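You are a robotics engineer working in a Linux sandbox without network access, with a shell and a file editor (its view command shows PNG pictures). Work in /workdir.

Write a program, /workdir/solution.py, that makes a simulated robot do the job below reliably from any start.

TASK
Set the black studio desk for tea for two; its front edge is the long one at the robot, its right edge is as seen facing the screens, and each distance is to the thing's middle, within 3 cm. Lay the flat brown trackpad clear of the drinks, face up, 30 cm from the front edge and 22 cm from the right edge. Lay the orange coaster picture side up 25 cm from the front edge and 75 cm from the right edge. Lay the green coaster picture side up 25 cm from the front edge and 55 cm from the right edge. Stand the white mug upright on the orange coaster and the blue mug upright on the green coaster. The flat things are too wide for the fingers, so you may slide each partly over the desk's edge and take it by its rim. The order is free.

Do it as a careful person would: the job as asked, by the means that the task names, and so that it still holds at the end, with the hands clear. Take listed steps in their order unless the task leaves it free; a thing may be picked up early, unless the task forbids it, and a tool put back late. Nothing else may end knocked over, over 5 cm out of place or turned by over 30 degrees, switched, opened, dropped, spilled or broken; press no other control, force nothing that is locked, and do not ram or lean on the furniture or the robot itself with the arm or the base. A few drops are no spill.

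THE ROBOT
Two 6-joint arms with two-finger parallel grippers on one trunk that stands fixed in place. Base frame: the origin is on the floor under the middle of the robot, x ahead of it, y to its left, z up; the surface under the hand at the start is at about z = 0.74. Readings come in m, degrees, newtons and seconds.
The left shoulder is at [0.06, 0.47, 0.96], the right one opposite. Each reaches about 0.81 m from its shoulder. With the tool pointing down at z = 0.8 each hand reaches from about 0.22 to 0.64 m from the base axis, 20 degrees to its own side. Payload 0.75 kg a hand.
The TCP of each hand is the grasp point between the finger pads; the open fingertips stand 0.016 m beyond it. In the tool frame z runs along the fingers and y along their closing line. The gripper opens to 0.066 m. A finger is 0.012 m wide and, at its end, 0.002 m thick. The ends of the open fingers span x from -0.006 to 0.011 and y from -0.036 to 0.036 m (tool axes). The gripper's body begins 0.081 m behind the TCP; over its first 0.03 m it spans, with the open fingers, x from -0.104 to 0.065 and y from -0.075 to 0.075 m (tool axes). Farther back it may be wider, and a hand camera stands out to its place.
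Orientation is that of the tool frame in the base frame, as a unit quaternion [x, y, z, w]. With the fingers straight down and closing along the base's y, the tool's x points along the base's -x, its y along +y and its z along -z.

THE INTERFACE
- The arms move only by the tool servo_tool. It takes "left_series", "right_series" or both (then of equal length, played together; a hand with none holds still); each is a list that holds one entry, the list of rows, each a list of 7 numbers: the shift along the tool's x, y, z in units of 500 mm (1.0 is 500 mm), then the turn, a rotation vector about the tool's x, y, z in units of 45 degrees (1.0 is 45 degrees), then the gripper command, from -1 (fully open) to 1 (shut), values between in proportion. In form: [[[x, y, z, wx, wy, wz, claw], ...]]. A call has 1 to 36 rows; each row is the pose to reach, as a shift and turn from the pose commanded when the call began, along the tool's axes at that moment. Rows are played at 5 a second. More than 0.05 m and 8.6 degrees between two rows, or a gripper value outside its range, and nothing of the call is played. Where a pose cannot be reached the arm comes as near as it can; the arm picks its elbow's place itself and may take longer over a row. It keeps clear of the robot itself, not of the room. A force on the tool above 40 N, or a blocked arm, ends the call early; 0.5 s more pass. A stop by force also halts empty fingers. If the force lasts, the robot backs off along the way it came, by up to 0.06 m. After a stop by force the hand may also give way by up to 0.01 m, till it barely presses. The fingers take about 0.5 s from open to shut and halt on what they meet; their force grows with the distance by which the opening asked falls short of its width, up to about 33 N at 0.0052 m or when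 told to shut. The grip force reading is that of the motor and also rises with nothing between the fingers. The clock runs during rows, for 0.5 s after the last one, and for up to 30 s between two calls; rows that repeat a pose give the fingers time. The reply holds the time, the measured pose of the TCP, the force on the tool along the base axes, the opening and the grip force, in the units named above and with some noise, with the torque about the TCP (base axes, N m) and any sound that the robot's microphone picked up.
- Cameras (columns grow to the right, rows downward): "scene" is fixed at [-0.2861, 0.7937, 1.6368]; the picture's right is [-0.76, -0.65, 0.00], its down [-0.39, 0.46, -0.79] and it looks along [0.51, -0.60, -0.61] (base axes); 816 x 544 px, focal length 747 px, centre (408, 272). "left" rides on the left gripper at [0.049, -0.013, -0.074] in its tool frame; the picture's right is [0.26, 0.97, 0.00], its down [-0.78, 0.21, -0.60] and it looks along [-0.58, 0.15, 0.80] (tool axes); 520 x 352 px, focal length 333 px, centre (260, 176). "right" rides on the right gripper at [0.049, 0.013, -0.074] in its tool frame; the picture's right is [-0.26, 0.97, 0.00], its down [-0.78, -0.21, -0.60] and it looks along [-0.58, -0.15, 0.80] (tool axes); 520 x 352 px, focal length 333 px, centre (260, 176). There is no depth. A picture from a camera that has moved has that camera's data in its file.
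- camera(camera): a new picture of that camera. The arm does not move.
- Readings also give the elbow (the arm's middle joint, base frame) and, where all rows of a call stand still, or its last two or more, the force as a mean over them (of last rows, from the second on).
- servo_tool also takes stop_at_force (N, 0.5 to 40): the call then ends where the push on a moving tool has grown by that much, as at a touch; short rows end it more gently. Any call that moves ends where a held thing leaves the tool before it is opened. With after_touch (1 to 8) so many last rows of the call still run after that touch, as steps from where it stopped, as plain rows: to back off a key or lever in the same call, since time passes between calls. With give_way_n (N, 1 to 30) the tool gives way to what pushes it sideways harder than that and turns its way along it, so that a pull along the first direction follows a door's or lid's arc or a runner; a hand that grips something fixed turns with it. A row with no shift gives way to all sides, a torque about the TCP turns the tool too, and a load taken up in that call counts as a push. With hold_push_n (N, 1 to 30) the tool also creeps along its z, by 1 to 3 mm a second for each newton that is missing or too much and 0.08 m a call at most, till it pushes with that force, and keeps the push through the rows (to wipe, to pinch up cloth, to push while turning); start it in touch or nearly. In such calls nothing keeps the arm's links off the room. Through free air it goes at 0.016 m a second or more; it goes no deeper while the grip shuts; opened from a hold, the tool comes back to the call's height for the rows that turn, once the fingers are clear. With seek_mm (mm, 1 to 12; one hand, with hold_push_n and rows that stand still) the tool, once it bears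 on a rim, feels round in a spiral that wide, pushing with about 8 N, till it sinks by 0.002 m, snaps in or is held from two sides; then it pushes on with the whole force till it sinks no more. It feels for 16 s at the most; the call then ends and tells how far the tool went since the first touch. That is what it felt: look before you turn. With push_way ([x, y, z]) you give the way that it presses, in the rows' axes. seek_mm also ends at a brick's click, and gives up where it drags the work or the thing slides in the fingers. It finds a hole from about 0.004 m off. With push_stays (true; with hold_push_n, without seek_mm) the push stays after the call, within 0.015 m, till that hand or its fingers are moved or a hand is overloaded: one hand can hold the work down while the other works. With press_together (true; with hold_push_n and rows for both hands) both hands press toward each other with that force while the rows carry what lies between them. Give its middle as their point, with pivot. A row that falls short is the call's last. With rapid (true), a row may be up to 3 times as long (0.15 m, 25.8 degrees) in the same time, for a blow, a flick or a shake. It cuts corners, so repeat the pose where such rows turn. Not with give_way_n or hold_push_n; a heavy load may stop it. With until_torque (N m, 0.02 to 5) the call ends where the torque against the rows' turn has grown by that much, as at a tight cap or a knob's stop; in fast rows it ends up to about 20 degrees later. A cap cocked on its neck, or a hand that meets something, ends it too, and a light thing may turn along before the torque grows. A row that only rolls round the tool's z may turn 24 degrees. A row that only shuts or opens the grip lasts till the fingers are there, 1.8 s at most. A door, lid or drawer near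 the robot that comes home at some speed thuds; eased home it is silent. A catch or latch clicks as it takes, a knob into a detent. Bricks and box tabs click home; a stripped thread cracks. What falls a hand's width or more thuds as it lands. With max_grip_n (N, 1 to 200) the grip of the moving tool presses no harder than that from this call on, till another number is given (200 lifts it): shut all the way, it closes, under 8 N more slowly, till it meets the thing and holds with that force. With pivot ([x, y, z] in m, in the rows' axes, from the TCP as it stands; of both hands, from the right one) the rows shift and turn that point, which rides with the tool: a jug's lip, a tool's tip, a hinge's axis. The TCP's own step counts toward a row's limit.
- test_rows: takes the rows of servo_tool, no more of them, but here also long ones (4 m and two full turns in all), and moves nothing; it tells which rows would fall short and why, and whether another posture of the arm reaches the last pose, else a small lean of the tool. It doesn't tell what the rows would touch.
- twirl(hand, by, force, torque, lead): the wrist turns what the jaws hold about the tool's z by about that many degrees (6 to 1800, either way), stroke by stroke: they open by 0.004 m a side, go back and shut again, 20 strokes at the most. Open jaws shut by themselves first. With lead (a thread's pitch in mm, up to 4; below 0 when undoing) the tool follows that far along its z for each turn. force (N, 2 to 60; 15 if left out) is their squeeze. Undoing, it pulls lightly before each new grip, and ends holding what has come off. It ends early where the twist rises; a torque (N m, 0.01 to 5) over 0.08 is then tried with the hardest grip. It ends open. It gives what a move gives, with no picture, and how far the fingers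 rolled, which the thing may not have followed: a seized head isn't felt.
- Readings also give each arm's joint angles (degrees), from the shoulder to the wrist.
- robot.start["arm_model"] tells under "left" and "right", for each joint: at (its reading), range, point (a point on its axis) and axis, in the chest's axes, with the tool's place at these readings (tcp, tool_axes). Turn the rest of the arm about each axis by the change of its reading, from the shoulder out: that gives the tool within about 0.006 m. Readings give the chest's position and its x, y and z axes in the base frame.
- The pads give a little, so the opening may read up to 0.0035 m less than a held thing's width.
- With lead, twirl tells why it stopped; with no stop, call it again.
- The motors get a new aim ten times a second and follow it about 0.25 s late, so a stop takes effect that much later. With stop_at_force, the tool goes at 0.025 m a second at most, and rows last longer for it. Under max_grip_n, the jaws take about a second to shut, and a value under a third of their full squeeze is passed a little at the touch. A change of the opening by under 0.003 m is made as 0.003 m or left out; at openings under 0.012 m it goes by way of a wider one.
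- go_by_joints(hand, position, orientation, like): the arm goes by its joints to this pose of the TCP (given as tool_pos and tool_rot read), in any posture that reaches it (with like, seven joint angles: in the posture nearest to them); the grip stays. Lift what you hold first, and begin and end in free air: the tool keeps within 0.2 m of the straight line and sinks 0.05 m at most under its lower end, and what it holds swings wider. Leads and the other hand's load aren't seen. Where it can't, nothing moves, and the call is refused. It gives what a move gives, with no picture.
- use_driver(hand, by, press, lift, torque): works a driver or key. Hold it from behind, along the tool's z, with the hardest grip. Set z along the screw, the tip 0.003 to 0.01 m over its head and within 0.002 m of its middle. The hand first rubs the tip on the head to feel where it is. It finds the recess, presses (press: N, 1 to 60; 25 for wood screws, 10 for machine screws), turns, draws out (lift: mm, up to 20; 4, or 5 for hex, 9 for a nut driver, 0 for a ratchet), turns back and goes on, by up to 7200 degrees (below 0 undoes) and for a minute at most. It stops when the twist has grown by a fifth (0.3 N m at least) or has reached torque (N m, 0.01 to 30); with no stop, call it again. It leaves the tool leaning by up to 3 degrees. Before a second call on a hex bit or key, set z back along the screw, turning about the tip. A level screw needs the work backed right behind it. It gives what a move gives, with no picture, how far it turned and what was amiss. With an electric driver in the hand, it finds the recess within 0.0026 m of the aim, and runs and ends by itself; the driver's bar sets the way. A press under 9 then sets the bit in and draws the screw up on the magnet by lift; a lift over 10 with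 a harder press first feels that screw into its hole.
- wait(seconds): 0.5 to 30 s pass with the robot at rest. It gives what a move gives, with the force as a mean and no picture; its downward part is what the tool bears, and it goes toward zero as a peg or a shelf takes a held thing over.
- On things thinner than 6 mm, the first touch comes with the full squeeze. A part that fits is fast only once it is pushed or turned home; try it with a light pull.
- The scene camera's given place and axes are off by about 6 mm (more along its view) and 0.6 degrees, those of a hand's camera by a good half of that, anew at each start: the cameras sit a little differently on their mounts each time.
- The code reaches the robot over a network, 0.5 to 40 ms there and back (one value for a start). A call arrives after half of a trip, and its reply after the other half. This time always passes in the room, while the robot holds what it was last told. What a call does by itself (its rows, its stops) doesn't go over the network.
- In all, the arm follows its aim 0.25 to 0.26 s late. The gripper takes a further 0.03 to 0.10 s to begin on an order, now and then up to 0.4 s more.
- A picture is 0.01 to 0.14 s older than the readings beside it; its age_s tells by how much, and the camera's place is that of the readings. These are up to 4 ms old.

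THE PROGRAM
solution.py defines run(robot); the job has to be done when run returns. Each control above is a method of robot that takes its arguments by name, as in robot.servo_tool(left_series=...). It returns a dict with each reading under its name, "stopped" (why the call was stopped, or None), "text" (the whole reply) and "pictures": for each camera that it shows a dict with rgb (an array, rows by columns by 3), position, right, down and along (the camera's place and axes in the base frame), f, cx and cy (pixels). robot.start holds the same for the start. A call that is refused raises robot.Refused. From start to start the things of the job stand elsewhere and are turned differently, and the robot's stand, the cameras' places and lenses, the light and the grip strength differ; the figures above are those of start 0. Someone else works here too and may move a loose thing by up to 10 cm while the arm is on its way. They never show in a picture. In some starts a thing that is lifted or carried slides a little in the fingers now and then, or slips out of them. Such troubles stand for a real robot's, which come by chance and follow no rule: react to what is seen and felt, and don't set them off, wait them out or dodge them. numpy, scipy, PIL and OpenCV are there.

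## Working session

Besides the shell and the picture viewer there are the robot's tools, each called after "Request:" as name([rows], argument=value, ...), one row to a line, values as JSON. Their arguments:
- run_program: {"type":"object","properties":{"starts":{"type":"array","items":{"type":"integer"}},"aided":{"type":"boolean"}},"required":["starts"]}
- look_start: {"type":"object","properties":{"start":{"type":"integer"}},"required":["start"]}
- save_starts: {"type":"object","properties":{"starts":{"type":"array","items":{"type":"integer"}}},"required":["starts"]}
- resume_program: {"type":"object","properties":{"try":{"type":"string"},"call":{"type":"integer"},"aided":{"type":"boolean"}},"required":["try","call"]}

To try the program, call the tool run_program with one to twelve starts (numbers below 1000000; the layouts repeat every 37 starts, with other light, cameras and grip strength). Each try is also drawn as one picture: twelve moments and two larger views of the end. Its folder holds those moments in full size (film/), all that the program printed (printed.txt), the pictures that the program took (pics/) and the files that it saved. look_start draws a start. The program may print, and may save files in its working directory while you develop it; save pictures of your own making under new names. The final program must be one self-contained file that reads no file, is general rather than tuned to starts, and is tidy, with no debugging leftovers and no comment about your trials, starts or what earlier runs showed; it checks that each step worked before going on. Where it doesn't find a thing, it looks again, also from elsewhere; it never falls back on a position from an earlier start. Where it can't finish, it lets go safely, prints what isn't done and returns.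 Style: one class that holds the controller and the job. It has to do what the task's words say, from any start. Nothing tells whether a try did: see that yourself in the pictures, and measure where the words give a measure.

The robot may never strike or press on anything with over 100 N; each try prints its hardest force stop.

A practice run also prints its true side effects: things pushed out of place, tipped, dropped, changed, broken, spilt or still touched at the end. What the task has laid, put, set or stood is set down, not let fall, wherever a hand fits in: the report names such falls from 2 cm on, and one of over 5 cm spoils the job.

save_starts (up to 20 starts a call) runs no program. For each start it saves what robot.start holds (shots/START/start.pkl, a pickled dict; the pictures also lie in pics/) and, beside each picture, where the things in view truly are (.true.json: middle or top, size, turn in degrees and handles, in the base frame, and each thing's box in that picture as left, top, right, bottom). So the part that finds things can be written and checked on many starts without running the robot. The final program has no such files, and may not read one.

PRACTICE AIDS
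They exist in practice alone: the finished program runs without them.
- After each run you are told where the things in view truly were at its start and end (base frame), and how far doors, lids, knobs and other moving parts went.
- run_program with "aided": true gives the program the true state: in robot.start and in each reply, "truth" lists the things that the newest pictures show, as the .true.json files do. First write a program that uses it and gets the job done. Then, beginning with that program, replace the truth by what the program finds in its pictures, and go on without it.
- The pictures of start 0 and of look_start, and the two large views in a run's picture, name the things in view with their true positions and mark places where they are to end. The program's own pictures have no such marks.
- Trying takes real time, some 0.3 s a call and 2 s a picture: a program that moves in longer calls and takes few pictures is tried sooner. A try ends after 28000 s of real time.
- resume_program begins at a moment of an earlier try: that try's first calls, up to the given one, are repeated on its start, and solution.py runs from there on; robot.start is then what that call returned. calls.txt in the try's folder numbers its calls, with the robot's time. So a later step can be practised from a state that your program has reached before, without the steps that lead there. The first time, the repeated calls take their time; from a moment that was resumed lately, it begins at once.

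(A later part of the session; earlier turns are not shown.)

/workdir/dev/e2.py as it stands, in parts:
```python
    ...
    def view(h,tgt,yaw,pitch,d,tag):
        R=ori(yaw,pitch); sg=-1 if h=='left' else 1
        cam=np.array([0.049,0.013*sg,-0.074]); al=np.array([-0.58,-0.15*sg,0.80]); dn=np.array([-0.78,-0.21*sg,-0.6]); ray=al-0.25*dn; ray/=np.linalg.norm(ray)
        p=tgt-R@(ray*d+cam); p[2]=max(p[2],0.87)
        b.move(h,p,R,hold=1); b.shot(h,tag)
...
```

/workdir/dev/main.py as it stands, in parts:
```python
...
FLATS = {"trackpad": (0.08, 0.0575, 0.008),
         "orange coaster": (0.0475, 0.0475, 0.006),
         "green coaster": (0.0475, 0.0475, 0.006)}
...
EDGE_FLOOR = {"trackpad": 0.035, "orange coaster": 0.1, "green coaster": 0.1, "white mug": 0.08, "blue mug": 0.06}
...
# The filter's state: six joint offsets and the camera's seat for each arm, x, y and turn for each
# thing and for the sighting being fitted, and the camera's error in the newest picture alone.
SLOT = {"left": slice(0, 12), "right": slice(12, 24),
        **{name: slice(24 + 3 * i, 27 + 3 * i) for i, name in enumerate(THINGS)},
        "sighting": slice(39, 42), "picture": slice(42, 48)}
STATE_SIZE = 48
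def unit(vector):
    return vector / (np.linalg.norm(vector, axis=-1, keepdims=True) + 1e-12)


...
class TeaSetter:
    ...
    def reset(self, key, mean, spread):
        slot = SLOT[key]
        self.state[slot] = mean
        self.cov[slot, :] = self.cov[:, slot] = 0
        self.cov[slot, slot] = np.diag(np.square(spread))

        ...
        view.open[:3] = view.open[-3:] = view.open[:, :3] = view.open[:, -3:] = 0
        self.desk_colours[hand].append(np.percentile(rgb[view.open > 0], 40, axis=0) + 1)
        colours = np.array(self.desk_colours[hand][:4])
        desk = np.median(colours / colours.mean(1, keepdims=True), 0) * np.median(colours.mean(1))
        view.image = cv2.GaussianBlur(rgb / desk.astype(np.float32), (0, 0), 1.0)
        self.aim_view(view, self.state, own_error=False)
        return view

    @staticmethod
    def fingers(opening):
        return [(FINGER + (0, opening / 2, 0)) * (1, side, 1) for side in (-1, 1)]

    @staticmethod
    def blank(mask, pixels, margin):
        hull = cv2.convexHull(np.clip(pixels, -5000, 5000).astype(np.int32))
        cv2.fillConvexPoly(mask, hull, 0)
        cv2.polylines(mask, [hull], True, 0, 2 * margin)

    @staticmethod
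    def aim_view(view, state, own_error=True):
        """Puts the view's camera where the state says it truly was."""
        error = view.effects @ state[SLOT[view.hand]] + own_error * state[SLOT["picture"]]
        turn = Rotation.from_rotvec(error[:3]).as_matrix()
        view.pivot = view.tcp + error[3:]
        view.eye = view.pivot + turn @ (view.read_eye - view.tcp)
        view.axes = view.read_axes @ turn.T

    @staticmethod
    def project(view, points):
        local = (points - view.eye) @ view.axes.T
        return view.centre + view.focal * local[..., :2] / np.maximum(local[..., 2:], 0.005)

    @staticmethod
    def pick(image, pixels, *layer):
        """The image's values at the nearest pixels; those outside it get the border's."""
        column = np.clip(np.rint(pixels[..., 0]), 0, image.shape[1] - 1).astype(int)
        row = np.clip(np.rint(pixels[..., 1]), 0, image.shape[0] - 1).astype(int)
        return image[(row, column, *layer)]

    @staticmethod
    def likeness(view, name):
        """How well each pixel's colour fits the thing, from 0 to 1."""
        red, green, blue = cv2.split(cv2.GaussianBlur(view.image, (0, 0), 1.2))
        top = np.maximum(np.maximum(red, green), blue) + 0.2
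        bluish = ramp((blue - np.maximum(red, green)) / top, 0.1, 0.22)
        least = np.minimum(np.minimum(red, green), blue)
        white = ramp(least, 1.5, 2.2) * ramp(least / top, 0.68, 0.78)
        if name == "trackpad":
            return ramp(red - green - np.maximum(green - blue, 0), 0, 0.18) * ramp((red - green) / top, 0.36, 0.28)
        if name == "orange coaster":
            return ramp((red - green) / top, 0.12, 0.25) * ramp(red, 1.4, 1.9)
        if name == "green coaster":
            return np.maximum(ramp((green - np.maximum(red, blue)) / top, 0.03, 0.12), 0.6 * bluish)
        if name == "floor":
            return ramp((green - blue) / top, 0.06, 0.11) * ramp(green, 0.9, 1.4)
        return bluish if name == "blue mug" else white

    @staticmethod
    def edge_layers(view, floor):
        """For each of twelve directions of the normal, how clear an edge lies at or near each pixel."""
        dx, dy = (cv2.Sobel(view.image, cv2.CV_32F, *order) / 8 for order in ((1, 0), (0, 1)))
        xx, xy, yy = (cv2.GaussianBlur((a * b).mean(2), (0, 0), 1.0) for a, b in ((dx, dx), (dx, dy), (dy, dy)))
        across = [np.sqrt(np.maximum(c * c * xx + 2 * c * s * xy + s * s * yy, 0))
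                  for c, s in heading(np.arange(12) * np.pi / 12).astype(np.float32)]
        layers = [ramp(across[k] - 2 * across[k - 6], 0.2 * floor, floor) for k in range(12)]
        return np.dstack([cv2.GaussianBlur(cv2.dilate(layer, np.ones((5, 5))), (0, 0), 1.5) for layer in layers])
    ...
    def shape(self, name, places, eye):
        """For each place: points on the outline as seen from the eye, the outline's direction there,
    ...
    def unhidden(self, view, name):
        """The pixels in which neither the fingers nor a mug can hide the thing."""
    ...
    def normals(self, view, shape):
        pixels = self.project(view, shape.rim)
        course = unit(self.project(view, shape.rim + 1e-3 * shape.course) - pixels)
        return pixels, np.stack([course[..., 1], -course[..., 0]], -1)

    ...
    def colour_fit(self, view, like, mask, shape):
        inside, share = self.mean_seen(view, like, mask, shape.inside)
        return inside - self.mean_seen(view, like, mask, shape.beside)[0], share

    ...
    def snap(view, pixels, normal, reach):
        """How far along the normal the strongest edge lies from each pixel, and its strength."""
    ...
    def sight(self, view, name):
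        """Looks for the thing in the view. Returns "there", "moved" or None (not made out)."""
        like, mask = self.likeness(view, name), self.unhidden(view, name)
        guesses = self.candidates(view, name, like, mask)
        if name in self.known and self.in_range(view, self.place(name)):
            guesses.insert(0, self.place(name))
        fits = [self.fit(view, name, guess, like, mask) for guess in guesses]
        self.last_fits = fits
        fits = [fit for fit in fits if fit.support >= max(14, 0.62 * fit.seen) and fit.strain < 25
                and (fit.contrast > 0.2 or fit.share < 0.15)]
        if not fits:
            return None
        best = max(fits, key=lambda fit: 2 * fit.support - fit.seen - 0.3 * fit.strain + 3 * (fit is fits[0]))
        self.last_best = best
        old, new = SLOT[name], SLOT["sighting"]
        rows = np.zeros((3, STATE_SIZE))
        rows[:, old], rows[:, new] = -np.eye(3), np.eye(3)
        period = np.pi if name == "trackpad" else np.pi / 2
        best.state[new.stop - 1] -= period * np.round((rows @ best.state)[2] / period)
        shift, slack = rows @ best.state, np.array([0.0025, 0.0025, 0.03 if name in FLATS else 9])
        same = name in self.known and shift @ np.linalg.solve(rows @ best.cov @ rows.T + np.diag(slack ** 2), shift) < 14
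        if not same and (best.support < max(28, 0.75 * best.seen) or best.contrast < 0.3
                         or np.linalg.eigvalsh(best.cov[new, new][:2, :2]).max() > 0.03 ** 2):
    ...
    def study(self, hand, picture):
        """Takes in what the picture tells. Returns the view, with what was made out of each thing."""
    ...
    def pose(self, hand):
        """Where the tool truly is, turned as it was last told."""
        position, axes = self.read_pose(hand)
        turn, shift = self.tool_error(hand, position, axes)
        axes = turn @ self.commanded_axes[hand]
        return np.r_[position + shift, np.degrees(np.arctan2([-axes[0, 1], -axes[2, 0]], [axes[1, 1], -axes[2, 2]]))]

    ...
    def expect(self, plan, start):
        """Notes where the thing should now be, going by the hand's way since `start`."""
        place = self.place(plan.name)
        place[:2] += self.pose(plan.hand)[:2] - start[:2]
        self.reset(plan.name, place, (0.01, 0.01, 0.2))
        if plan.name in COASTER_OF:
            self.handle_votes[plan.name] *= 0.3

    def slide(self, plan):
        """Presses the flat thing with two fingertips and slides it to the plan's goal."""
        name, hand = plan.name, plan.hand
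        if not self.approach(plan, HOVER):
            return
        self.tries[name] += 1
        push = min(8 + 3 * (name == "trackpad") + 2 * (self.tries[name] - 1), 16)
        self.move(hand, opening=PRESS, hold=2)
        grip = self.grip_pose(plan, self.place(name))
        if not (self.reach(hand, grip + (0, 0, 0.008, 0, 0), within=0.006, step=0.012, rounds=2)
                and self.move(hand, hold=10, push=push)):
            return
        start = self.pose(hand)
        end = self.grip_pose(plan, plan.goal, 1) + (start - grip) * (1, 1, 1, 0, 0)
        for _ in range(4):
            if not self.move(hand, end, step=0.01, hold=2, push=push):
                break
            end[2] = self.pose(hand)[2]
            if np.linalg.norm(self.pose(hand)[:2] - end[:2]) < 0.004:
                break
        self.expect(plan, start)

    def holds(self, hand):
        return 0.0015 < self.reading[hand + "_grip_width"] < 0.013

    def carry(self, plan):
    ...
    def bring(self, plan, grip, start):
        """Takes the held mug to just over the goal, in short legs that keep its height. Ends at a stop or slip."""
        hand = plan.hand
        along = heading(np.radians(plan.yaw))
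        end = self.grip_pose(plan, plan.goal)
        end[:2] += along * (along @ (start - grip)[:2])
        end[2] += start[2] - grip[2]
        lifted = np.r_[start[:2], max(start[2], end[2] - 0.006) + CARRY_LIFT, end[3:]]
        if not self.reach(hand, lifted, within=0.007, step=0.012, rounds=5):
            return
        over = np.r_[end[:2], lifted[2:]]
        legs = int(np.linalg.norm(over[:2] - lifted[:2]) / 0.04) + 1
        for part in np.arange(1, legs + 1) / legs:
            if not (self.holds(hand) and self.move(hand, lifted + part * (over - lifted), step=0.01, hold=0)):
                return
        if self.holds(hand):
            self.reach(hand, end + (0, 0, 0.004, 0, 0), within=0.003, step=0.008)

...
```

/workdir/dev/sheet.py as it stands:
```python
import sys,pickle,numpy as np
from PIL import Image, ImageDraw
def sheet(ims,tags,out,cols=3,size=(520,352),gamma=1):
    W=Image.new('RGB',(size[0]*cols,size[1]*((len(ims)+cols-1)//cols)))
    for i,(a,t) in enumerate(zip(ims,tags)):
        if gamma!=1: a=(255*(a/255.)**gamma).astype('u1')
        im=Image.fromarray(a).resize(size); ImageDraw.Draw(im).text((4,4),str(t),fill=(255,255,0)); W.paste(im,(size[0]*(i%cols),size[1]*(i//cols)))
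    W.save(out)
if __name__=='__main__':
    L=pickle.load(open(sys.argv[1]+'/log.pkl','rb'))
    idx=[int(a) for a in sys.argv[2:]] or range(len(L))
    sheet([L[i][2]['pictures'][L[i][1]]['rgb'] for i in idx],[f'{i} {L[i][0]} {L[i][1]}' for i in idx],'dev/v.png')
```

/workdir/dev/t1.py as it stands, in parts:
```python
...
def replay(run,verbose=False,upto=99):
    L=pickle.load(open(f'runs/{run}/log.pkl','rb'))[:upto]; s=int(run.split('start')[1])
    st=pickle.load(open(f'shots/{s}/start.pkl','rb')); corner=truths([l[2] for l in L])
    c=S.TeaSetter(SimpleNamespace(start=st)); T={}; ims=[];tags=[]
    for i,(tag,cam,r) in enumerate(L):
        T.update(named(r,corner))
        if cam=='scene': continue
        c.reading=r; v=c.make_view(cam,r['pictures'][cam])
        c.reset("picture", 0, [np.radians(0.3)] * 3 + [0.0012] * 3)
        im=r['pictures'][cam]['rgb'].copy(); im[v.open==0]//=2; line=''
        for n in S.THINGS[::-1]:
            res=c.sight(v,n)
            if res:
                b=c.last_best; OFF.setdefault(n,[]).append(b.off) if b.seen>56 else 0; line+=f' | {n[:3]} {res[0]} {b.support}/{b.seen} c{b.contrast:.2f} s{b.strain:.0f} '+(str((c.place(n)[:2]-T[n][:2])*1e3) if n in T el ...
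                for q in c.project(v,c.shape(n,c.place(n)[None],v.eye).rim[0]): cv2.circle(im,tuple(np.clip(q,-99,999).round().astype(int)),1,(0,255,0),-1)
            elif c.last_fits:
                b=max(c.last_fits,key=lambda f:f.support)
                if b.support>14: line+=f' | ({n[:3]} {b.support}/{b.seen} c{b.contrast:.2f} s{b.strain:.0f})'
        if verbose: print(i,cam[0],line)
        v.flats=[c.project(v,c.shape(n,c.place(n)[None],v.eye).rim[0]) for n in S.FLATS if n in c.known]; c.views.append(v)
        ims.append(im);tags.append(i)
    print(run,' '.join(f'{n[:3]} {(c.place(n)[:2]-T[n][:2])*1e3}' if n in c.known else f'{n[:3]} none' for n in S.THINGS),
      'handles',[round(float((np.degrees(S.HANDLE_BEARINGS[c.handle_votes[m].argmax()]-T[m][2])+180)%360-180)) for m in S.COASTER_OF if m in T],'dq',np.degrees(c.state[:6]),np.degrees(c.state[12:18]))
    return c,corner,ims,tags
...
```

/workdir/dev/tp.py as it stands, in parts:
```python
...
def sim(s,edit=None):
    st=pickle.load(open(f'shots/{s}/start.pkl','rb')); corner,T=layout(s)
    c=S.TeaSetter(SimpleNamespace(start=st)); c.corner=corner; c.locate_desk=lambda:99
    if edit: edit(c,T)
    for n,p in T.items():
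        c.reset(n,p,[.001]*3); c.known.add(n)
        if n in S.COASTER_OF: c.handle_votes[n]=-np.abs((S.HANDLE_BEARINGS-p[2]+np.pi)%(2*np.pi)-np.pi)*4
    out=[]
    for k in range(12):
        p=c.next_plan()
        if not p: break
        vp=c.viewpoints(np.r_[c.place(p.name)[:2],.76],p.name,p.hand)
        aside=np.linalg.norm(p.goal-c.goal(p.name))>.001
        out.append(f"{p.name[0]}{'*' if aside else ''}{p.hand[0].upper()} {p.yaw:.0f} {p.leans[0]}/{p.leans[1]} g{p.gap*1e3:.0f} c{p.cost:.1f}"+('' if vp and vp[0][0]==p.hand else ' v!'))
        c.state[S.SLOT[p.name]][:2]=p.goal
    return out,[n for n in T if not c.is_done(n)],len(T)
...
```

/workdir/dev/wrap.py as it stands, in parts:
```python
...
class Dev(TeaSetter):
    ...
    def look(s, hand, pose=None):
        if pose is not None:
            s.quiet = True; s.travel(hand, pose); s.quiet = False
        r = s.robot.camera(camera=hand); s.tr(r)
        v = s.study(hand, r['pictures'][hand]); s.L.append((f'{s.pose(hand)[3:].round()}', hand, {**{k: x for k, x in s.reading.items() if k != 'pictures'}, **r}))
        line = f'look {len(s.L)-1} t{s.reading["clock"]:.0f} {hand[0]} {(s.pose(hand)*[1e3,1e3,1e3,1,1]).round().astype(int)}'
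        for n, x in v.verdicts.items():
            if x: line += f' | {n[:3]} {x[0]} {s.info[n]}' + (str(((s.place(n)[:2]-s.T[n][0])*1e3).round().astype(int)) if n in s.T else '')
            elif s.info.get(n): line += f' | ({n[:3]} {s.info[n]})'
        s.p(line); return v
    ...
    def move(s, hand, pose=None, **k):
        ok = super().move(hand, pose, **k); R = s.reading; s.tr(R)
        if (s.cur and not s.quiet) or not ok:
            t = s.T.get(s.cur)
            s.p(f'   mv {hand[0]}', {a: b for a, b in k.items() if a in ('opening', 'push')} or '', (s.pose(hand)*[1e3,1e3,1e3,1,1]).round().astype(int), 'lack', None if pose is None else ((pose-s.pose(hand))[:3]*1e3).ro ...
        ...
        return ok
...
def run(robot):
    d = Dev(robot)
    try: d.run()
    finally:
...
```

View /workdir/runs/008_start0/film.png

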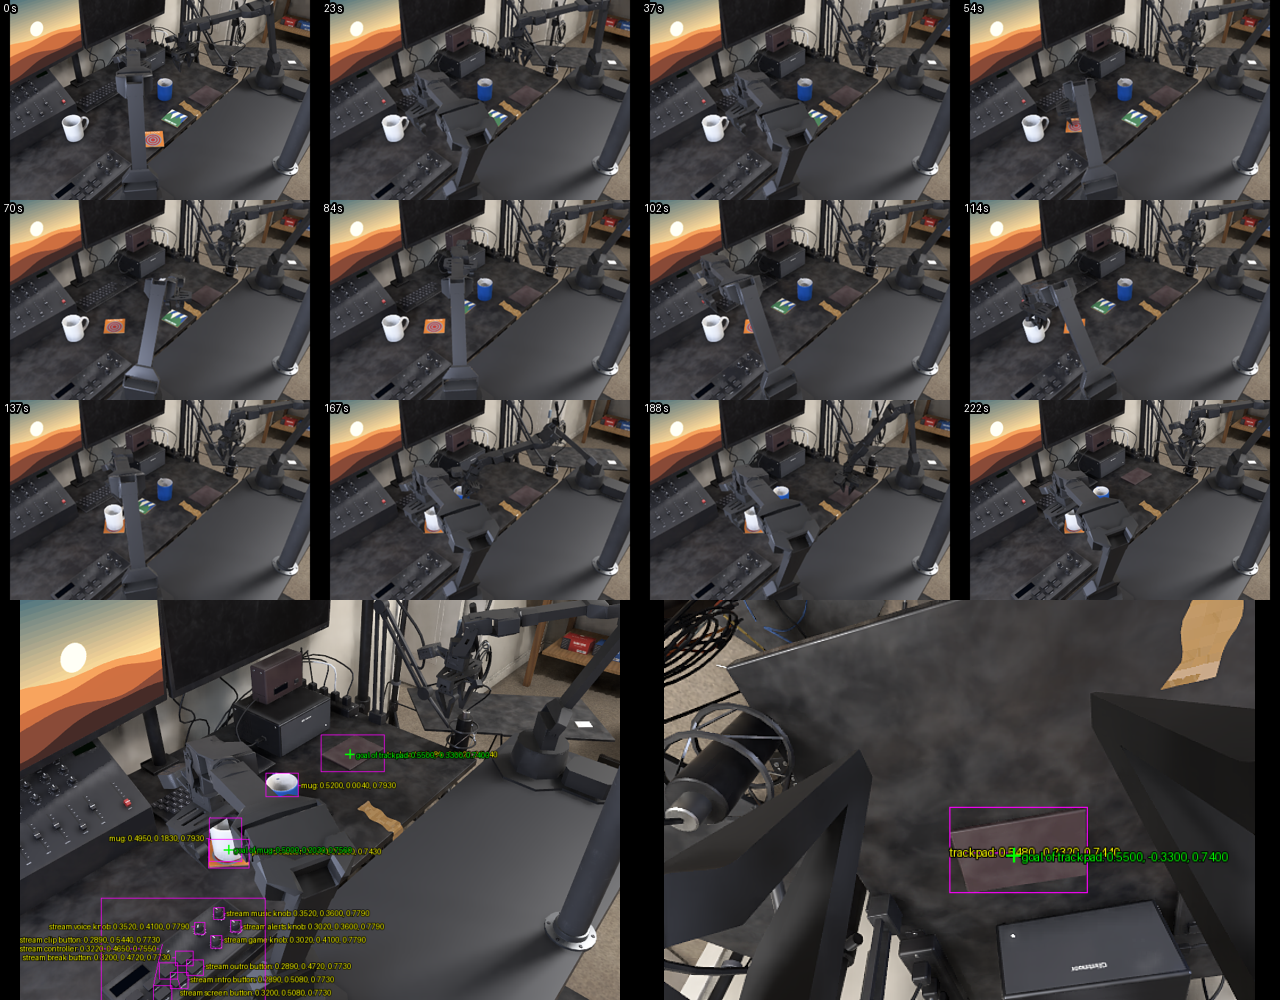

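```bash
cd /workdir; cut -c1-190 runs/008_start0/trace.txt
```

```text
look 0 t6 l [ 359  354 1020    1   -6] | whi m 63/64 c0.9 s1 [-4  8]
look 1 t10 l [ 313  250 1006  -90   -4] | blu t 37/42 c0.9 s0 [ 6 -3] | gre m 59/64 c0.6 s2 [ 2 -9] | ora m 64/64 c0.8 s0 [-3 -6]
look 2 t15 l [ 284  102 1002   -1  -14] | gre t 28/28 c0.7 s0 [-2  1] | ora t 64/64 c0.8 s1 [-4  1]
look 3 t19 r [ 280 -224 1007   -1  -15] | blu t 25/27 c0.8 s0 [3 3] | tra m 55/56 c0.8 s3 [ 4 -1]
look 4 t23 r [ 329 -213  986   69   -4] | blu t 45/45 c1.0 s0 [0 3] | gre t 33/34 c0.6 s1 [-2  1] | ora t 19/19 c0.5 s0 [-3  0] | tra t 17/17 c0.8 s0 [-3  1]
look 5 t30 r [ 331 -203  989  -90    0] | tra t 53/56 c0.6 s0 [-3  1]
look 6 t32 r [ 409 -253  977  -90  -12] | tra t 52/52 c0.4 s0 [-1  2]
look 7 t39 l [234  82 943  22  -5] | gre t 18/18 c0.6 s0 [0 1] | ora t 64/64 c0.8 s0 [-2  0]
PLAN orange coaster left yaw -27 leans (0, 0) off [-0.  0.] cost 0.1 from [304.1 148.1] to [500. 200.] corner [ 250. -550.] true [ 0.2 -0.6]
   mv l  [303 144 900 -27   0] lack [4 3 5] F [  7 -12   1] w 0.066 q [101  -2  63  28] [306 148] (-136.0, 0, 0.74) 
   mv l  [312 145 798 -27   0] lack [-5  2 -8] F [ 1 -4  6] w 0.066 q [107  -2  44  26] [306 148] (-136.0, 0, 0.74) 
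look 8 t44 l [310 147 798 -27   0] | ora t 34/34 c0.8 s0 [-2  1]
   mv l {'opening': 0.033} [309 147 796 -27   0] lack None F [-1  1  4] w 0.033 q [107  -2  44  27] [306 148] (-136.0, 0, 0.74) 
   mv l  [308 148 772 -27   0] lack [-2  0 -2] F [ 2 -3  5] w 0.033 q [107  -2  41  27] [306 148] (-136.0, 0, 0.74) 
   mv l {'push': 8} [309 148 764 -27   0] lack None F [ 2 -1 12] w 0.033 q [108  -2  40  27] [307 147] (-136.0, 0, 0.74) 
   mv l {'push': 8} [500 194 766 -27   0] lack [ 5  4 -1] F [-18   7  12] w 0.0326 q [74 -1 56  6] [498 193] (-136.0, 0, 0.74) 
   mv l {'push': 8} [506 197 765 -27   0] lack [-1  2  0] F [-19   6  13] w 0.0326 q [74 -1 56  5] [503 195] (-136.0, 0, 0.74) 
   mv l  [503 208 883 -27   0] lack [  3 -10  32] F [-2  2 -8] w 0.033 q [66 -1 76  4] [499 203] (-136.0, 0, 0.74) 
   mv l  [508 198 921 -27   0] lack [-2  0 -6] F [-5  5 -7] w 0.033 q [59 -1 83  5] [499 203] (-136.0, 0, 0.74) 
   mv l {'opening': 0.066} [508 198 922 -27   0] lack None F [ 6 -3 -2] w 0.066 q [59 -1 83  5] [499 203] (-136.0, 0, 0.74) 
look 9 t62 l [410 167 941  -2  -5] | ora t 64/64 c0.8 s0 [-3  1]
look 10 t65 l [232  21 955 -48  -5] | blu t 45/49 c1.0 s0 [1 3] | gre t 64/64 c0.7 s0 [-1  2] | tra t 19/19 c0.7 s0 [-1  2]
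PLAN green coaster left yaw -55 leans (10, 30) off [-0.  0.] cost 1.4 from [318.8 -25.5] to [498.   0.] corner [ 248. -550.] true [ 0.2 -0.6]
   mv l  [318 -35 903 -55  10] lack [5 3 2] F [-11  20  -1] w 0.066 q [59 -4 70 11] [320 -27] (5.0, 0, 0.74) 
   mv l  [327 -34 799 -55  10] lack [-4  2 -7] F [ 2 -5  6] w 0.066 q [67 -4 54 10] [320 -27] (5.0, 0, 0.74) 
look 11 t69 l [327 -34 797 -55  10] | gre t 34/34 c0.6 s0 [-1  0]
   mv l {'opening': 0.033} [328 -34 796 -55  10] lack None F [ 0 -2  4] w 0.033 q [67 -4 54 10] [320 -27] (5.0, 0, 0.74) 
   mv l  [326 -32 771 -55  10] lack [-2 -2  1] F [-1  3  5] w 0.033 q [68 -4 51 10] [320 -27] (5.0, 0, 0.74) 
   mv l {'push': 8} [327 -34 764 -55  10] lack None F [-4  8 14] w 0.033 q [68 -4 49 10] [321 -29] (5.0, 0, 0.74) 
   mv l {'push': 8} [496  -8 765 -55  30] lack [7 5 0] F [-16  12  12] w 0.033 q [ 63   7  30 -14] [493  -9] (4.0, 0, 0.74) 
   mv l {'push': 8} [503  -4 765 -55  30] lack [-1  2  0] F [-16  12  12] w 0.033 q [ 62   8  30 -16] [502  -5] (4.0, 0, 0.74) 
   mv l  [505  11 875 -55  30] lack [ -2 -15  40] F [-2  2 -8] w 0.033 q [ 58   5  48 -12] [500   5] (4.0, 0, 0.74) 
   mv l  [506  -5 928 -55  30] lack [ -2   1 -13] F [-12  12  -6] w 0.033 q [ 48   4  56 -10] [500   5] (4.0, 0, 0.74) 
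   mv l {'opening': 0.066} [507  -5 929 -55  30] lack None F [ 11 -10   2] w 0.066 q [ 48   4  56 -10] [500   5] (4.0, 0, 0.74) 
look 12 t87 l [357  44 934 -32   5] | blu t 28/29 c1.0 s0 [1 1] | gre t 64/64 c0.7 s0 [-3  2] | ora t 42/42 c0.7 s0 [-5  0]
look 13 t90 l [512 329 955   3  -5] | whi t 43/64 c0.8 s0 [-5  1] | ora t 21/21 c0.8 s0 [-4  1]
PLAN white mug left yaw -81 leans (0, 0) off [-36.1  -5.4] cost 0.5 from [580.2 364.4] to [495.  203.5] corner [ 248. -550.] true [ 0.2 -0.6] handle [260.]
   mv l  [541 359 909 -81   0] lack [ 4 -2 -4] F [-5  0  4] w 0.066 q [ 75  -1  74 -67] [586 364] (-98.0, 0, 0.74) 
   mv l  [546 358 880 -81   0] lack [-2 -1 -1] F [2 0 5] w 0.066 q [ 76  -1  70 -67] [586 364] (-98.0, 0, 0.74) 
look 14 t96 l [546 358 880 -82   0] | (whi 26/44 c0.8 s0 ) | ora t 32/32 c0.9 s0 [-3  0]
   mv l  [543 358 893 -81   0] lack [ 3  0 22] F [-4  1 -8] w 0.066 q [ 73  -1  74 -67] [586 364] (-98.0, 0, 0.74) 
   mv l  [546 357 913 -82   0] lack [0 1 2] F [-2  1 -8] w 0.066 q [ 69  -1  79 -67] [586 364] (-98.0, 0, 0.74) 
look 15 t102 l [516 336 942   3  -5] | whi t 41/64 c0.8 s0 [-5  1] | ora t 21/21 c0.8 s0 [-3  1]
PLAN white mug left yaw -81 leans (0, 0) off [-36.1  -5.4] cost 0.5 from [580.9 364.4] to [495.9 203.6] corner [ 248. -550.] true [ 0.2 -0.6] handle [260.]
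   mv l  [544 354 924 -82   0] lack [  1   2 -19] F [-12   2   1] w 0.066 q [ 71  -1  77 -67] [586 364] (-98.0, 0, 0.74) 
   mv l  [548 354 882 -81   0] lack [-3  2 -3] F [ 4 -2  7] w 0.066 q [ 75  -1  70 -67] [586 364] (-98.0, 0, 0.74) 
look 16 t108 l [548 355 882 -81   0] | whi t 26/40 c0.7 s0 [-5  0] | ora t 30/30 c0.9 s0 [-3  1]
   mv l {'opening': 0.043} [548 355 881 -81   0] lack None F [-2  0  3] w 0.0428 q [ 75  -1  70 -67] [586 364] (-98.0, 0, 0.74) 
   mv l  [544 356 828 -81   0] lack [ 1  0 -1] F [ 4 -1  6] w 0.0428 q [ 80  -1  62 -67] [586 364] (-98.0, 0, 0.74) 
   mv l {'opening': 0} [545 357 827 -81   0] lack None F [ 6 -1  8] w 0.0048 q [ 80  -1  61 -67] [584 364] (-99.0, 0, 0.74) 
   mv l  [538 358 829 -81   0] lack [ 7 -1 18] F [-1  0 -8] w 0.0048 q [ 80  -1  63 -67] [577 365] (-99.0, 1, 0.74) 
   mv l  [542 357 843 -81   0] lack [3 0 4] F [ -7   1 -10] w 0.0048 q [ 77  -1  67 -67] [580 364] (-100.0, 3, 0.751) 
   mv l  [533 327 846 -81   0] lack [-6 -2  1] F [22 -6 -8] w 0.0048 q [ 77  -1  67 -64] [570 334] (-99.0, 3, 0.754) 
   mv l  [509 293 846 -81   0] lack [ 1 -1  1] F [21 -7 -6] w 0.0048 q [ 80  -1  66 -59] [546 301] (-99.0, 4, 0.754) 
   mv l  [495 262 847 -81   0] lack [-1 -1  0] F [ 14  -7 -10] w 0.0048 q [ 80  -2  66 -55] [531 269] (-99.0, 4, 0.754) 
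   mv l  [478 230 849 -81   0] lack [-1 -1 -2] F [10 -4 -9] w 0.0048 q [ 80  -1  66 -50] [514 237] (-99.0, 4, 0.756) 
   mv l  [459 197 850 -81   0] lack [ 1 -1 -3] F [ -4   4 -10] w 0.0048 q [ 80  -1  67 -46] [495 205] (-99.0, 4, 0.757) 
   mv l  [463 193 850 -82   0] lack [ -3   3 -13] F [0 0 0] w 0.0048 q [ 80  -1  65 -46] [499 201] (-99.0, 2, 0.76) 
   mv l  [461 194 841 -81   0] lack [-1  2 -4] F [ 6 -3  2] w 0.0048 q [ 82  -1  63 -45] [498 202] (-99.0, 2, 0.752) 
   mv l  [459 196 837 -81   0] lack [1 1 0] F [ 5 -5  1] w 0.0048 q [ 83  -1  62 -45] [496 203] (-99.0, 2, 0.747) 
   mv l {'push': 4} [461 195 833 -81   0] lack None F [ 1 -2  6] w 0.0048 q [ 83  -2  60 -45] [498 202] (-99.0, 0, 0.746) 
   mv l {'opening': 0.043} [461 195 833 -81   0] lack None F [ 8 -5  2] w 0.0428 q [ 83  -2  60 -45] [498 202] (-99.0, 0, 0.746) 
   mv l  [455 199 892 -81   0] lack [ 6 -4 23] F [-2  1 -8] w 0.0428 q [ 79  -2  72 -45] [498 202] (-99.0, 0, 0.746) 
   mv l  [462 194 918 -81   0] lack [-1  1 -3] F [-4  3 -8] w 0.0428 q [ 74  -2  77 -46] [498 202] (-99.0, 0, 0.746) 
   mv l {'opening': 0.066} [463 194 920 -81   0] lack None F [-5  3 -8] w 0.066 q [ 73  -2  77 -46] [498 202] (-99.0, 0, 0.746) 
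look 17 t137 l [430 177 937  -2  -5] | whi t 43/64 c0.8 s0 [-3  0] | ora t 35/38 c0.6 s0 [-4  0]
look 18 t143 r [ 405 -100  942   -5   -5] | blu t 64/64 c0.9 s0 [1 2] | gre t 16/16 c0.6 s0 [-2  2] | tra t 18/18 c0.7 s0 [-2  2]
PLAN blue mug right yaw 59 leans (25, 25) off [-31.2  18.9] cost 3.0 from [ 468.9 -126.3] to [497.7   7.1] corner [ 248. -548.] true [ 0.2 -0.6] handle [330. 340.]
   mv r  [ 436 -104  890   59   25] lack [ 2 -2 15] F [13 13 -3] w 0.066 q [ 94   9  40 -26] [ 468 -129] (-29.0, 0, 0.74) 
   mv r  [ 441 -105  889   59   25] lack [ -3  -1 -10] F [6 6 2] w 0.066 q [ 94  10  38 -27] [ 468 -129] (-29.0, 0, 0.74) 
   mv r  [ 440 -106  885   59   25] lack [-2  0 -6] F [3 3 6] w 0.066 q [ 96  10  36 -28] [ 468 -129] (-29.0, 0, 0.74) 
look 19 t150 r [ 439 -107  882   59   25] | blu t 22/23 c-0.2 s0 [0 4] | gre t 33/36 c0.6 s1 [-3  1]
   mv r {'opening': 0.043} [ 439 -107  882   59   25] lack None F [-5 -4  2] w 0.0428 q [ 96  10  36 -28] [ 468 -129] (-29.0, 0, 0.74) 
   mv r  [ 440 -107  829   59   25] lack [-2  1 -2] F [2 1 6] w 0.0428 q [ 98  13  28 -31] [ 468 -129] (-29.0, 0, 0.74) 
   mv r {'opening': 0} [ 439 -106  828   59   25] lack None F [-2 -1  5] w 0.0058 q [ 98  14  28 -32] [ 468 -129] (-31.0, 1, 0.74) 
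   mv r  [ 435 -110  829   59   25] lack [ 4  4 20] F [ 1 -1 -7] w 0.0054 q [ 98  13  31 -30] [ 463 -132] (-30.0, 0, 0.74) 
   mv r  [ 435 -108  838   59   25] lack [ 4  2 11] F [  0   0 -13] w 0.0054 q [ 96  12  35 -29] [ 464 -131] (-30.0, 1, 0.746) 
   mv r  [ 439 -105  850   59   25] lack [ 0 -1 -1] F [  0   2 -12] w 0.0054 q [ 94  11  37 -28] [ 467 -128] (-30.0, 1, 0.758) 
   mv r  [451 -72 870  59  25] lack [ -5   0 -22] F [-12 -13  -2] w 0.0054 q [ 86   9  40 -24] [482 -94] (-30.0, 2, 0.78) 
   mv r  [453 -37 848  59  25] lack [ 0 -2  0] F [-13 -14  -1] w 0.0054 q [ 78   7  40 -20] [484 -59] (-30.0, 2, 0.758) 
   mv r  [459  -6 847  59  25] lack [1 0 1] F [-14 -17  -2] w 0.0054 q [ 68   5  44 -17] [490 -28] (-30.0, 1, 0.757) 
   mv r  [468  27 847  59  25] lack [-1  1  1] F [-17 -20  -2] w 0.0054 q [ 55   4  51 -14] [500   6] (-30.0, 2, 0.757) 
   mv r  [468  28 839  59  25] lack [ 0 -1 -1] F [-10 -13   0] w 0.0054 q [ 55   4  50 -14] [499   7] (-30.0, 1, 0.75) 
   mv r {'push': 4} [470  31 834  59  25] lack None F [-1 -1  6] w 0.0054 q [ 55   4  48 -14] [502  11] (-29.0, 3, 0.745) 
   mv r {'opening': 0.043} [470  31 832  59  25] lack None F [ -9 -10   2] w 0.0432 q [ 55   4  48 -14] [503  13] (-29.0, 0, 0.746) 
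   mv r  [466  28 881  59  25] lack [ 4  3 34] F [ 1  1 -8] w 0.0432 q [ 48   3  60 -13] [503  13] (-29.0, 0, 0.746) 
   mv r  [471  34 936  59  25] lack [ -1  -3 -21] F [-12 -14  -7] w 0.0432 q [ 38   3  68 -13] [503  13] (-29.0, 0, 0.746) 
   mv r {'opening': 0.066} [471  34 937  59  25] lack None F [-2 -3 -1] w 0.066 q [ 38   3  68 -12] [503  13] (-29.0, 0, 0.746) 
look 20 t175 r [353  -5 931  18  15] | blu t 55/64 c0.9 s0 [-1  0] | gre t 39/39 c0.4 s0 [-6 -1]
look 21 t178 r [ 237 -213  952  -22   -5] | tra t 58/59 c0.9 s0 [-1  3]
PLAN trackpad right yaw 87 leans (0, 0) off [-0. -0.] cost 0.5 from [ 305.9 -278.5] to [ 548. -330.] corner [ 248. -550.] true [ 0.2 -0.6]
   mv r  [ 306 -277  914   87    0] lack [ 0  1 -9] F [2 2 5] w 0.066 q [123  -1  59 -51] [ 307 -281] (-93.0, 0, 0.74) 
   mv r  [ 310 -274  792   87    0] lack [-4 -2  0] F [1 2 6] w 0.066 q [130  -2  34 -51] [ 307 -281] (-93.0, 0, 0.74) 
look 22 t185 r [ 310 -275  792   87    0] | tra t 23/24 c0.5 s0 [0 2]
   mv r {'opening': 0.033} [ 309 -275  791   87    0] lack None F [-1  0  5] w 0.033 q [130  -2  34 -51] [ 307 -281] (-93.0, 0, 0.74) 
   mv r  [ 308 -275  773   87    0] lack [-1 -1 -1] F [2 3 6] w 0.033 q [130  -2  31 -51] [ 307 -281] (-93.0, 0, 0.74) 
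   mv r {'push': 11} [ 309 -275  764   87    0] lack None F [-4 -2 29] w 0.0337 q [130  -2  29 -51] [ 307 -281] (-93.0, 0, 0.74) 
   mv r {'push': 11} [ 548 -323  764   87    0] lack [ 3 -4  0] F [-19  -3  15] w 0.0337 q [ 79   0  55 -73] [ 547 -328] (-93.0, 0, 0.74) 
   mv r {'push': 11} [ 551 -324  765   87    0] lack [-1 -2  0] F [-18  -2  14] w 0.0337 q [ 79   0  55 -74] [ 550 -329] (-93.0, 0, 0.74) 
   mv r  [ 546 -333  882   87    0] lack [ 5  9 33] F [ 0  1 -9] w 0.033 q [ 72   0  74 -74] [ 548 -332] (-93.0, 0, 0.74) 
   mv r  [ 554 -328  917   87    0] lack [-3  4 -2] F [-3 -1 -6] w 0.033 q [ 65   0  81 -74] [ 548 -332] (-93.0, 0, 0.74) 
   mv r {'opening': 0.066} [ 554 -328  918   87    0] lack None F [-1 -1 -6] w 0.066 q [ 65  -1  81 -73] [ 548 -332] (-93.0, 0, 0.74) 
look 23 t206 r [ 460 -297  947    1   -5] | tra t 63/64 c1.0 s2 [2 4]
look 24 t207 r [ 460 -297  942    1   -5] | tra t 60/64 c1.0 s1 [2 3]
look 25 t212 l [407  67 942 -46   5] | blu t 56/64 c0.9 s0 [-1  0] | gre t 39/41 c0.6 s0 [-5  1] | (tra 14/24 c0.4 s0 )
look 26 t214 l [363  48 923 -31   5] | blu t 57/64 c0.9 s0 [0 1] | gre t 41/41 c0.6 s0 [-5  2] | ora t 19/19 c0.8 s0 [-5  0]
look 27 t217 l [398 171 945  -2  -5] | whi t 42/64 c0.8 s0 [-4  0] | ora t 37/39 c0.6 s0 [-5  0]
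look 28 t218 l [422 179 952  -2  -5] | whi t 44/64 c0.8 s0 [-4  0] | gre t 16/16 c0.7 s0 [-5  2] | ora t 37/39 c0.6 s0 [-5  0]
END 221.6 [ 0.2 -0.5] {'trackpad': 1, 'orange coaster': 1, 'green coaster': 1, 'white mug': 1, 'blue mug': 1} 17.401216845
```

```bash
cd /workdir; cat > dev/rp.py <<'E'
"""replay: rp.py RUN idx:name ..."""
import sys,pickle,numpy as np,cv2
sys.path.insert(0,'dev')
from types import SimpleNamespace
import main as S
from sheet import sheet
def replay(run,want,ims,tags):
    L=pickle.load(open(f'runs/{run}/log.pkl','rb')); s=int(run.split('start')[1])%37
    st=pickle.load(open(f'shots/{s}/start.pkl','rb'))
    class R(S.TeaSetter):
        def fit(s,view,name,guess,like,mask):
            f=super().fit(view,name,guess,like,mask); s.fits.append(f); return f
        def sight(s,view,name):
            s.fits=[]; r=super().sight(view,name)
            if (s.i,name[0]) in want:
                im=s.rgb.copy(); mask=s.unhidden(view,name); im[mask==0]//=2; tag=f'{run[4:]} {s.i} {name} {r}'
                if s.fits:
                    f=max(s.fits,key=lambda f:2*f.support-f.seen); s.aim_view(view,f.state)
                    sh=s.shape(name,f.state[S.SLOT['sighting']][None],view.eye); px,n=(a[0] for a in s.normals(view,sh)); off,stg=s.snap(view,px,n,2.5)
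                    for q,o,g in zip(px,off,stg): cv2.circle(im,tuple(np.clip(q,-99,999).round().astype(int)),1,(0,255,0) if g>S.EDGE_FLOOR[name] and abs(o)<1.5 else (255,0,0),-1)
                    tag+=f' {f.support}/{f.seen} c{f.contrast:.2f}'; s.aim_view(view,s.state)
                ims.append(im); tags.append(tag)
            return r
    c=R(SimpleNamespace(start=st))
    for i,(tag,cam,r) in enumerate(L[:max(i for i,_ in want)+1]):
        if 'mem' in r: c.state,c.cov,c.known,c.desk_colours,c.corner=pickle.loads(r['mem'])
        if 'mem' in r and i not in [j for j,_ in want]: continue
        c.i=i; c.reading=r; c.rgb=r['pictures'][cam]['rgb']; c.study(cam,r['pictures'][cam])
if __name__=='__main__':
    ims=[];tags=[]
    for a in sys.argv[1:]:
        run,*w=a.split(','); replay(run,[(int(x[:-1]),x[-1]) for x in w],ims,tags)
    sheet(ims,tags,'dev/v.png',cols=3); print(*tags,sep='\n')
E
python3 - <<'E'
s=open('/workdir/dev/wrap.py').read()
s=s.replace("        v = s.study(hand, r['pictures'][hand]);","        r['mem'] = pickle.dumps((s.state, s.cov, s.known, s.desk_colours, s.corner))\n        v = s.study(hand, r['pictures'][hand]);")
open('/workdir/dev/wrap.py','w').write(s)
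E
python3 dev/rp.py 008_start0,13w,14w,17w,19b,20b,22t
```

```text
start0 13 white mug there 43/64 c0.81
start0 14 white mug None 26/44 c0.75
start0 17 white mug None 0/0 c0.00
start0 19 blue mug there 20/23 c-0.16
start0 20 blue mug None 43/64 c0.88
start0 22 trackpad there 23/24 c0.49
```

View /workdir/dev/v.png

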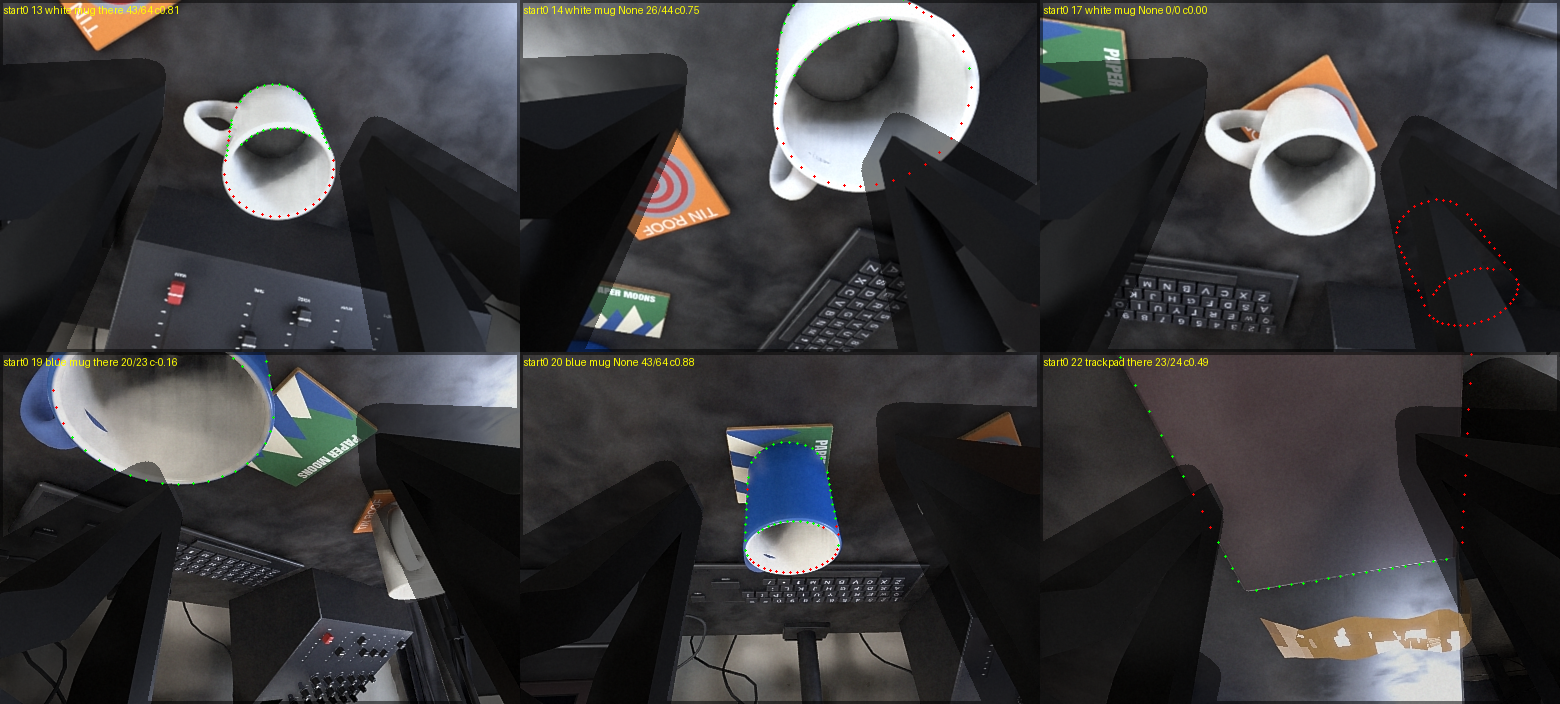

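```bash
cd /workdir; python3 - <<'E'
s=open('dev/main.py').read()
old=s[s.index("    @staticmethod\n    def snap("):s.index("    def sight(")]
new='''    @staticmethod
    def snap(view, pixels, normal, reach):
        """How many times `normal` the strongest edge lies from each pixel, and its strength."""
        steps = np.arange(-reach - 0.5, reach + 0.6, 0.25)
        profile = 0
        for aside in (-1.5, 0, 1.5):
            line = (pixels + aside * normal[:, ::-1] * (1, -1))[:, None] + steps[:, None] * normal[:, None]
            profile = profile + cv2.remap(view.image, line.astype(np.float32), None, cv2.INTER_LINEAR) / 3
        slope = np.sqrt(np.square(profile[:, 4:] - profile[:, :-4]).mean(-1) / np.square(normal).sum(-1, keepdims=True))
        best = (slope * np.exp(-0.3 * (steps[2:-2] / reach) ** 2)).argmax(1)
        peak = (best > 0) & (best < slope.shape[1] - 1)
        return steps[2:-2][best], slope[np.arange(len(best)), best] * peak

    def fit(self, view, name, guess, like, mask):
        """Fits the thing's outline and the camera's errors to the picture's edges, from a guess on."""
        self.reset("sighting", guess, (0.05, 0.05, 0.5))
        prior = np.linalg.inv(self.cov + 1e-12 * np.eye(STATE_SIZE))
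        state = self.state.copy()
        for reach in (7, 6, 4, 3, 2.5, 2.5):
            self.aim_view(view, state)
            place = state[SLOT["sighting"]]
            shape = self.shape(name, place[None], view.eye)
            rim = shape.rim[0]
            local = (rim - view.eye) @ view.axes.T
            depth = np.maximum(local[:, 2:], 0.005)
            grain = np.clip(0.27 / depth, 1, 3)
            pixels, normal = (a[0] for a in self.normals(view, shape))
            offset, strength = self.snap(view, pixels, normal * grain, reach)
            seen = self.pick(mask, pixels) > 0
            used = seen & (strength > EDGE_FLOOR[name])
            pull = view.focal / depth / grain * np.c_[normal, -(normal * local[:, :2] / depth).sum(1)] @ view.axes
            rows = np.zeros((len(rim), STATE_SIZE))
            rows[:, SLOT["picture"]] = np.c_[np.cross(pull, rim - view.pivot), -pull]
            rows[:, SLOT[view.hand]] = rows[:, SLOT["picture"]] @ view.effects
            spin = np.cross(rim - (*place[:2], 0), pull)[:, 2] * (name in FLATS)
            rows[:, SLOT["sighting"]] = np.c_[pull[:, :2], spin]
            step, noise = np.zeros(STATE_SIZE), 2.0 if name in FLATS else 4.0
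            for _ in range(3):
                weight = used / (1 + (2 * (offset - rows @ step) / reach) ** 2) / noise ** 2
                information = prior + rows.T * weight @ rows
                step = np.linalg.solve(information, rows.T @ (weight * offset) + prior @ (self.state - state))
            state += step
        support = (used & (np.abs(offset - rows @ step) < 1.5)).sum()
        contrast, share = np.ravel(self.colour_fit(view, like, mask, shape))
        change = state - self.state
        self.aim_view(view, self.state)
        return SimpleNamespace(state=state, cov=np.linalg.inv(information), support=support, seen=seen.sum(),
                               contrast=contrast, share=share, strain=change @ prior @ change)

'''
s=s.replace(old,new)
s=s.replace("        self.last_fits = fits\n","").replace("        self.last_best = best\n","")
# lift-off: relax before rising; shorter carry legs
s=s.replace("""                break
        self.expect(plan, start)

    def holds""","""                break
        self.expect(plan, start)
        self.move(hand, self.pose(hand) - np.r_[0.012 * unit(end[:2] - start[:2]), 0, 0, 0], hold=0)

    def holds""")
s=s.replace("lifted[:2]) / 0.04) + 1","lifted[:2]) / 0.02) + 1")
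open('dev/main.py','w').write(s)
s=open('dev/rp.py').read()
s=s.replace("off,stg=s.snap(view,px,n,2.5)","d=((sh.rim[0]-view.eye)@view.axes[2])[:,None]; gr=np.clip(.27/d,1,3); off,stg=s.snap(view,px,n*gr,2.5); o2,s2=s.snap(view,px,n*gr,4); mm=np.where((s2>.08)&(s.pick(mask,px)>0),o2*gr[:,0]*d[:,0]/.333*np.sign(((px-px.mean(0))*n).sum(1)),np.nan); tag+=' '+str([round(float(np.nanmedian(x)),1) for x in np.split(mm,[20,32,44])])+' z%.0f'%((view.eye[2]-view.read_eye[2])*1e3)")
s=s.replace("import main as S","import main as S,warnings; warnings.simplefilter('ignore')")
open('dev/rp.py','w').write(s)
E
cat dev/main.py dev/wrap.py > solution.py; python3 dev/rp.py 008_start0,0w,13w,14w,16w,18b,19b
```

```text
start0 0 white mug moved [0.3, 0.8, -0.3, -0.3] z2 63/64 c0.86
start0 13 white mug there [1.8, 0.2, -0.2, 0.2] z8 44/64 c0.81
start0 14 white mug there [2.2, -0.2, 0.0, 0.4] z5 30/44 c0.75
start0 16 white mug there [1.0, 0.2, -0.2, -0.4] z5 30/40 c0.71
start0 18 blue mug there [1.0, -0.2, 0.6, 0.3] z10 59/64 c0.94
start0 19 blue mug there [0.2, 0.6, nan, 0.5] z5 23/23 c-0.16
```

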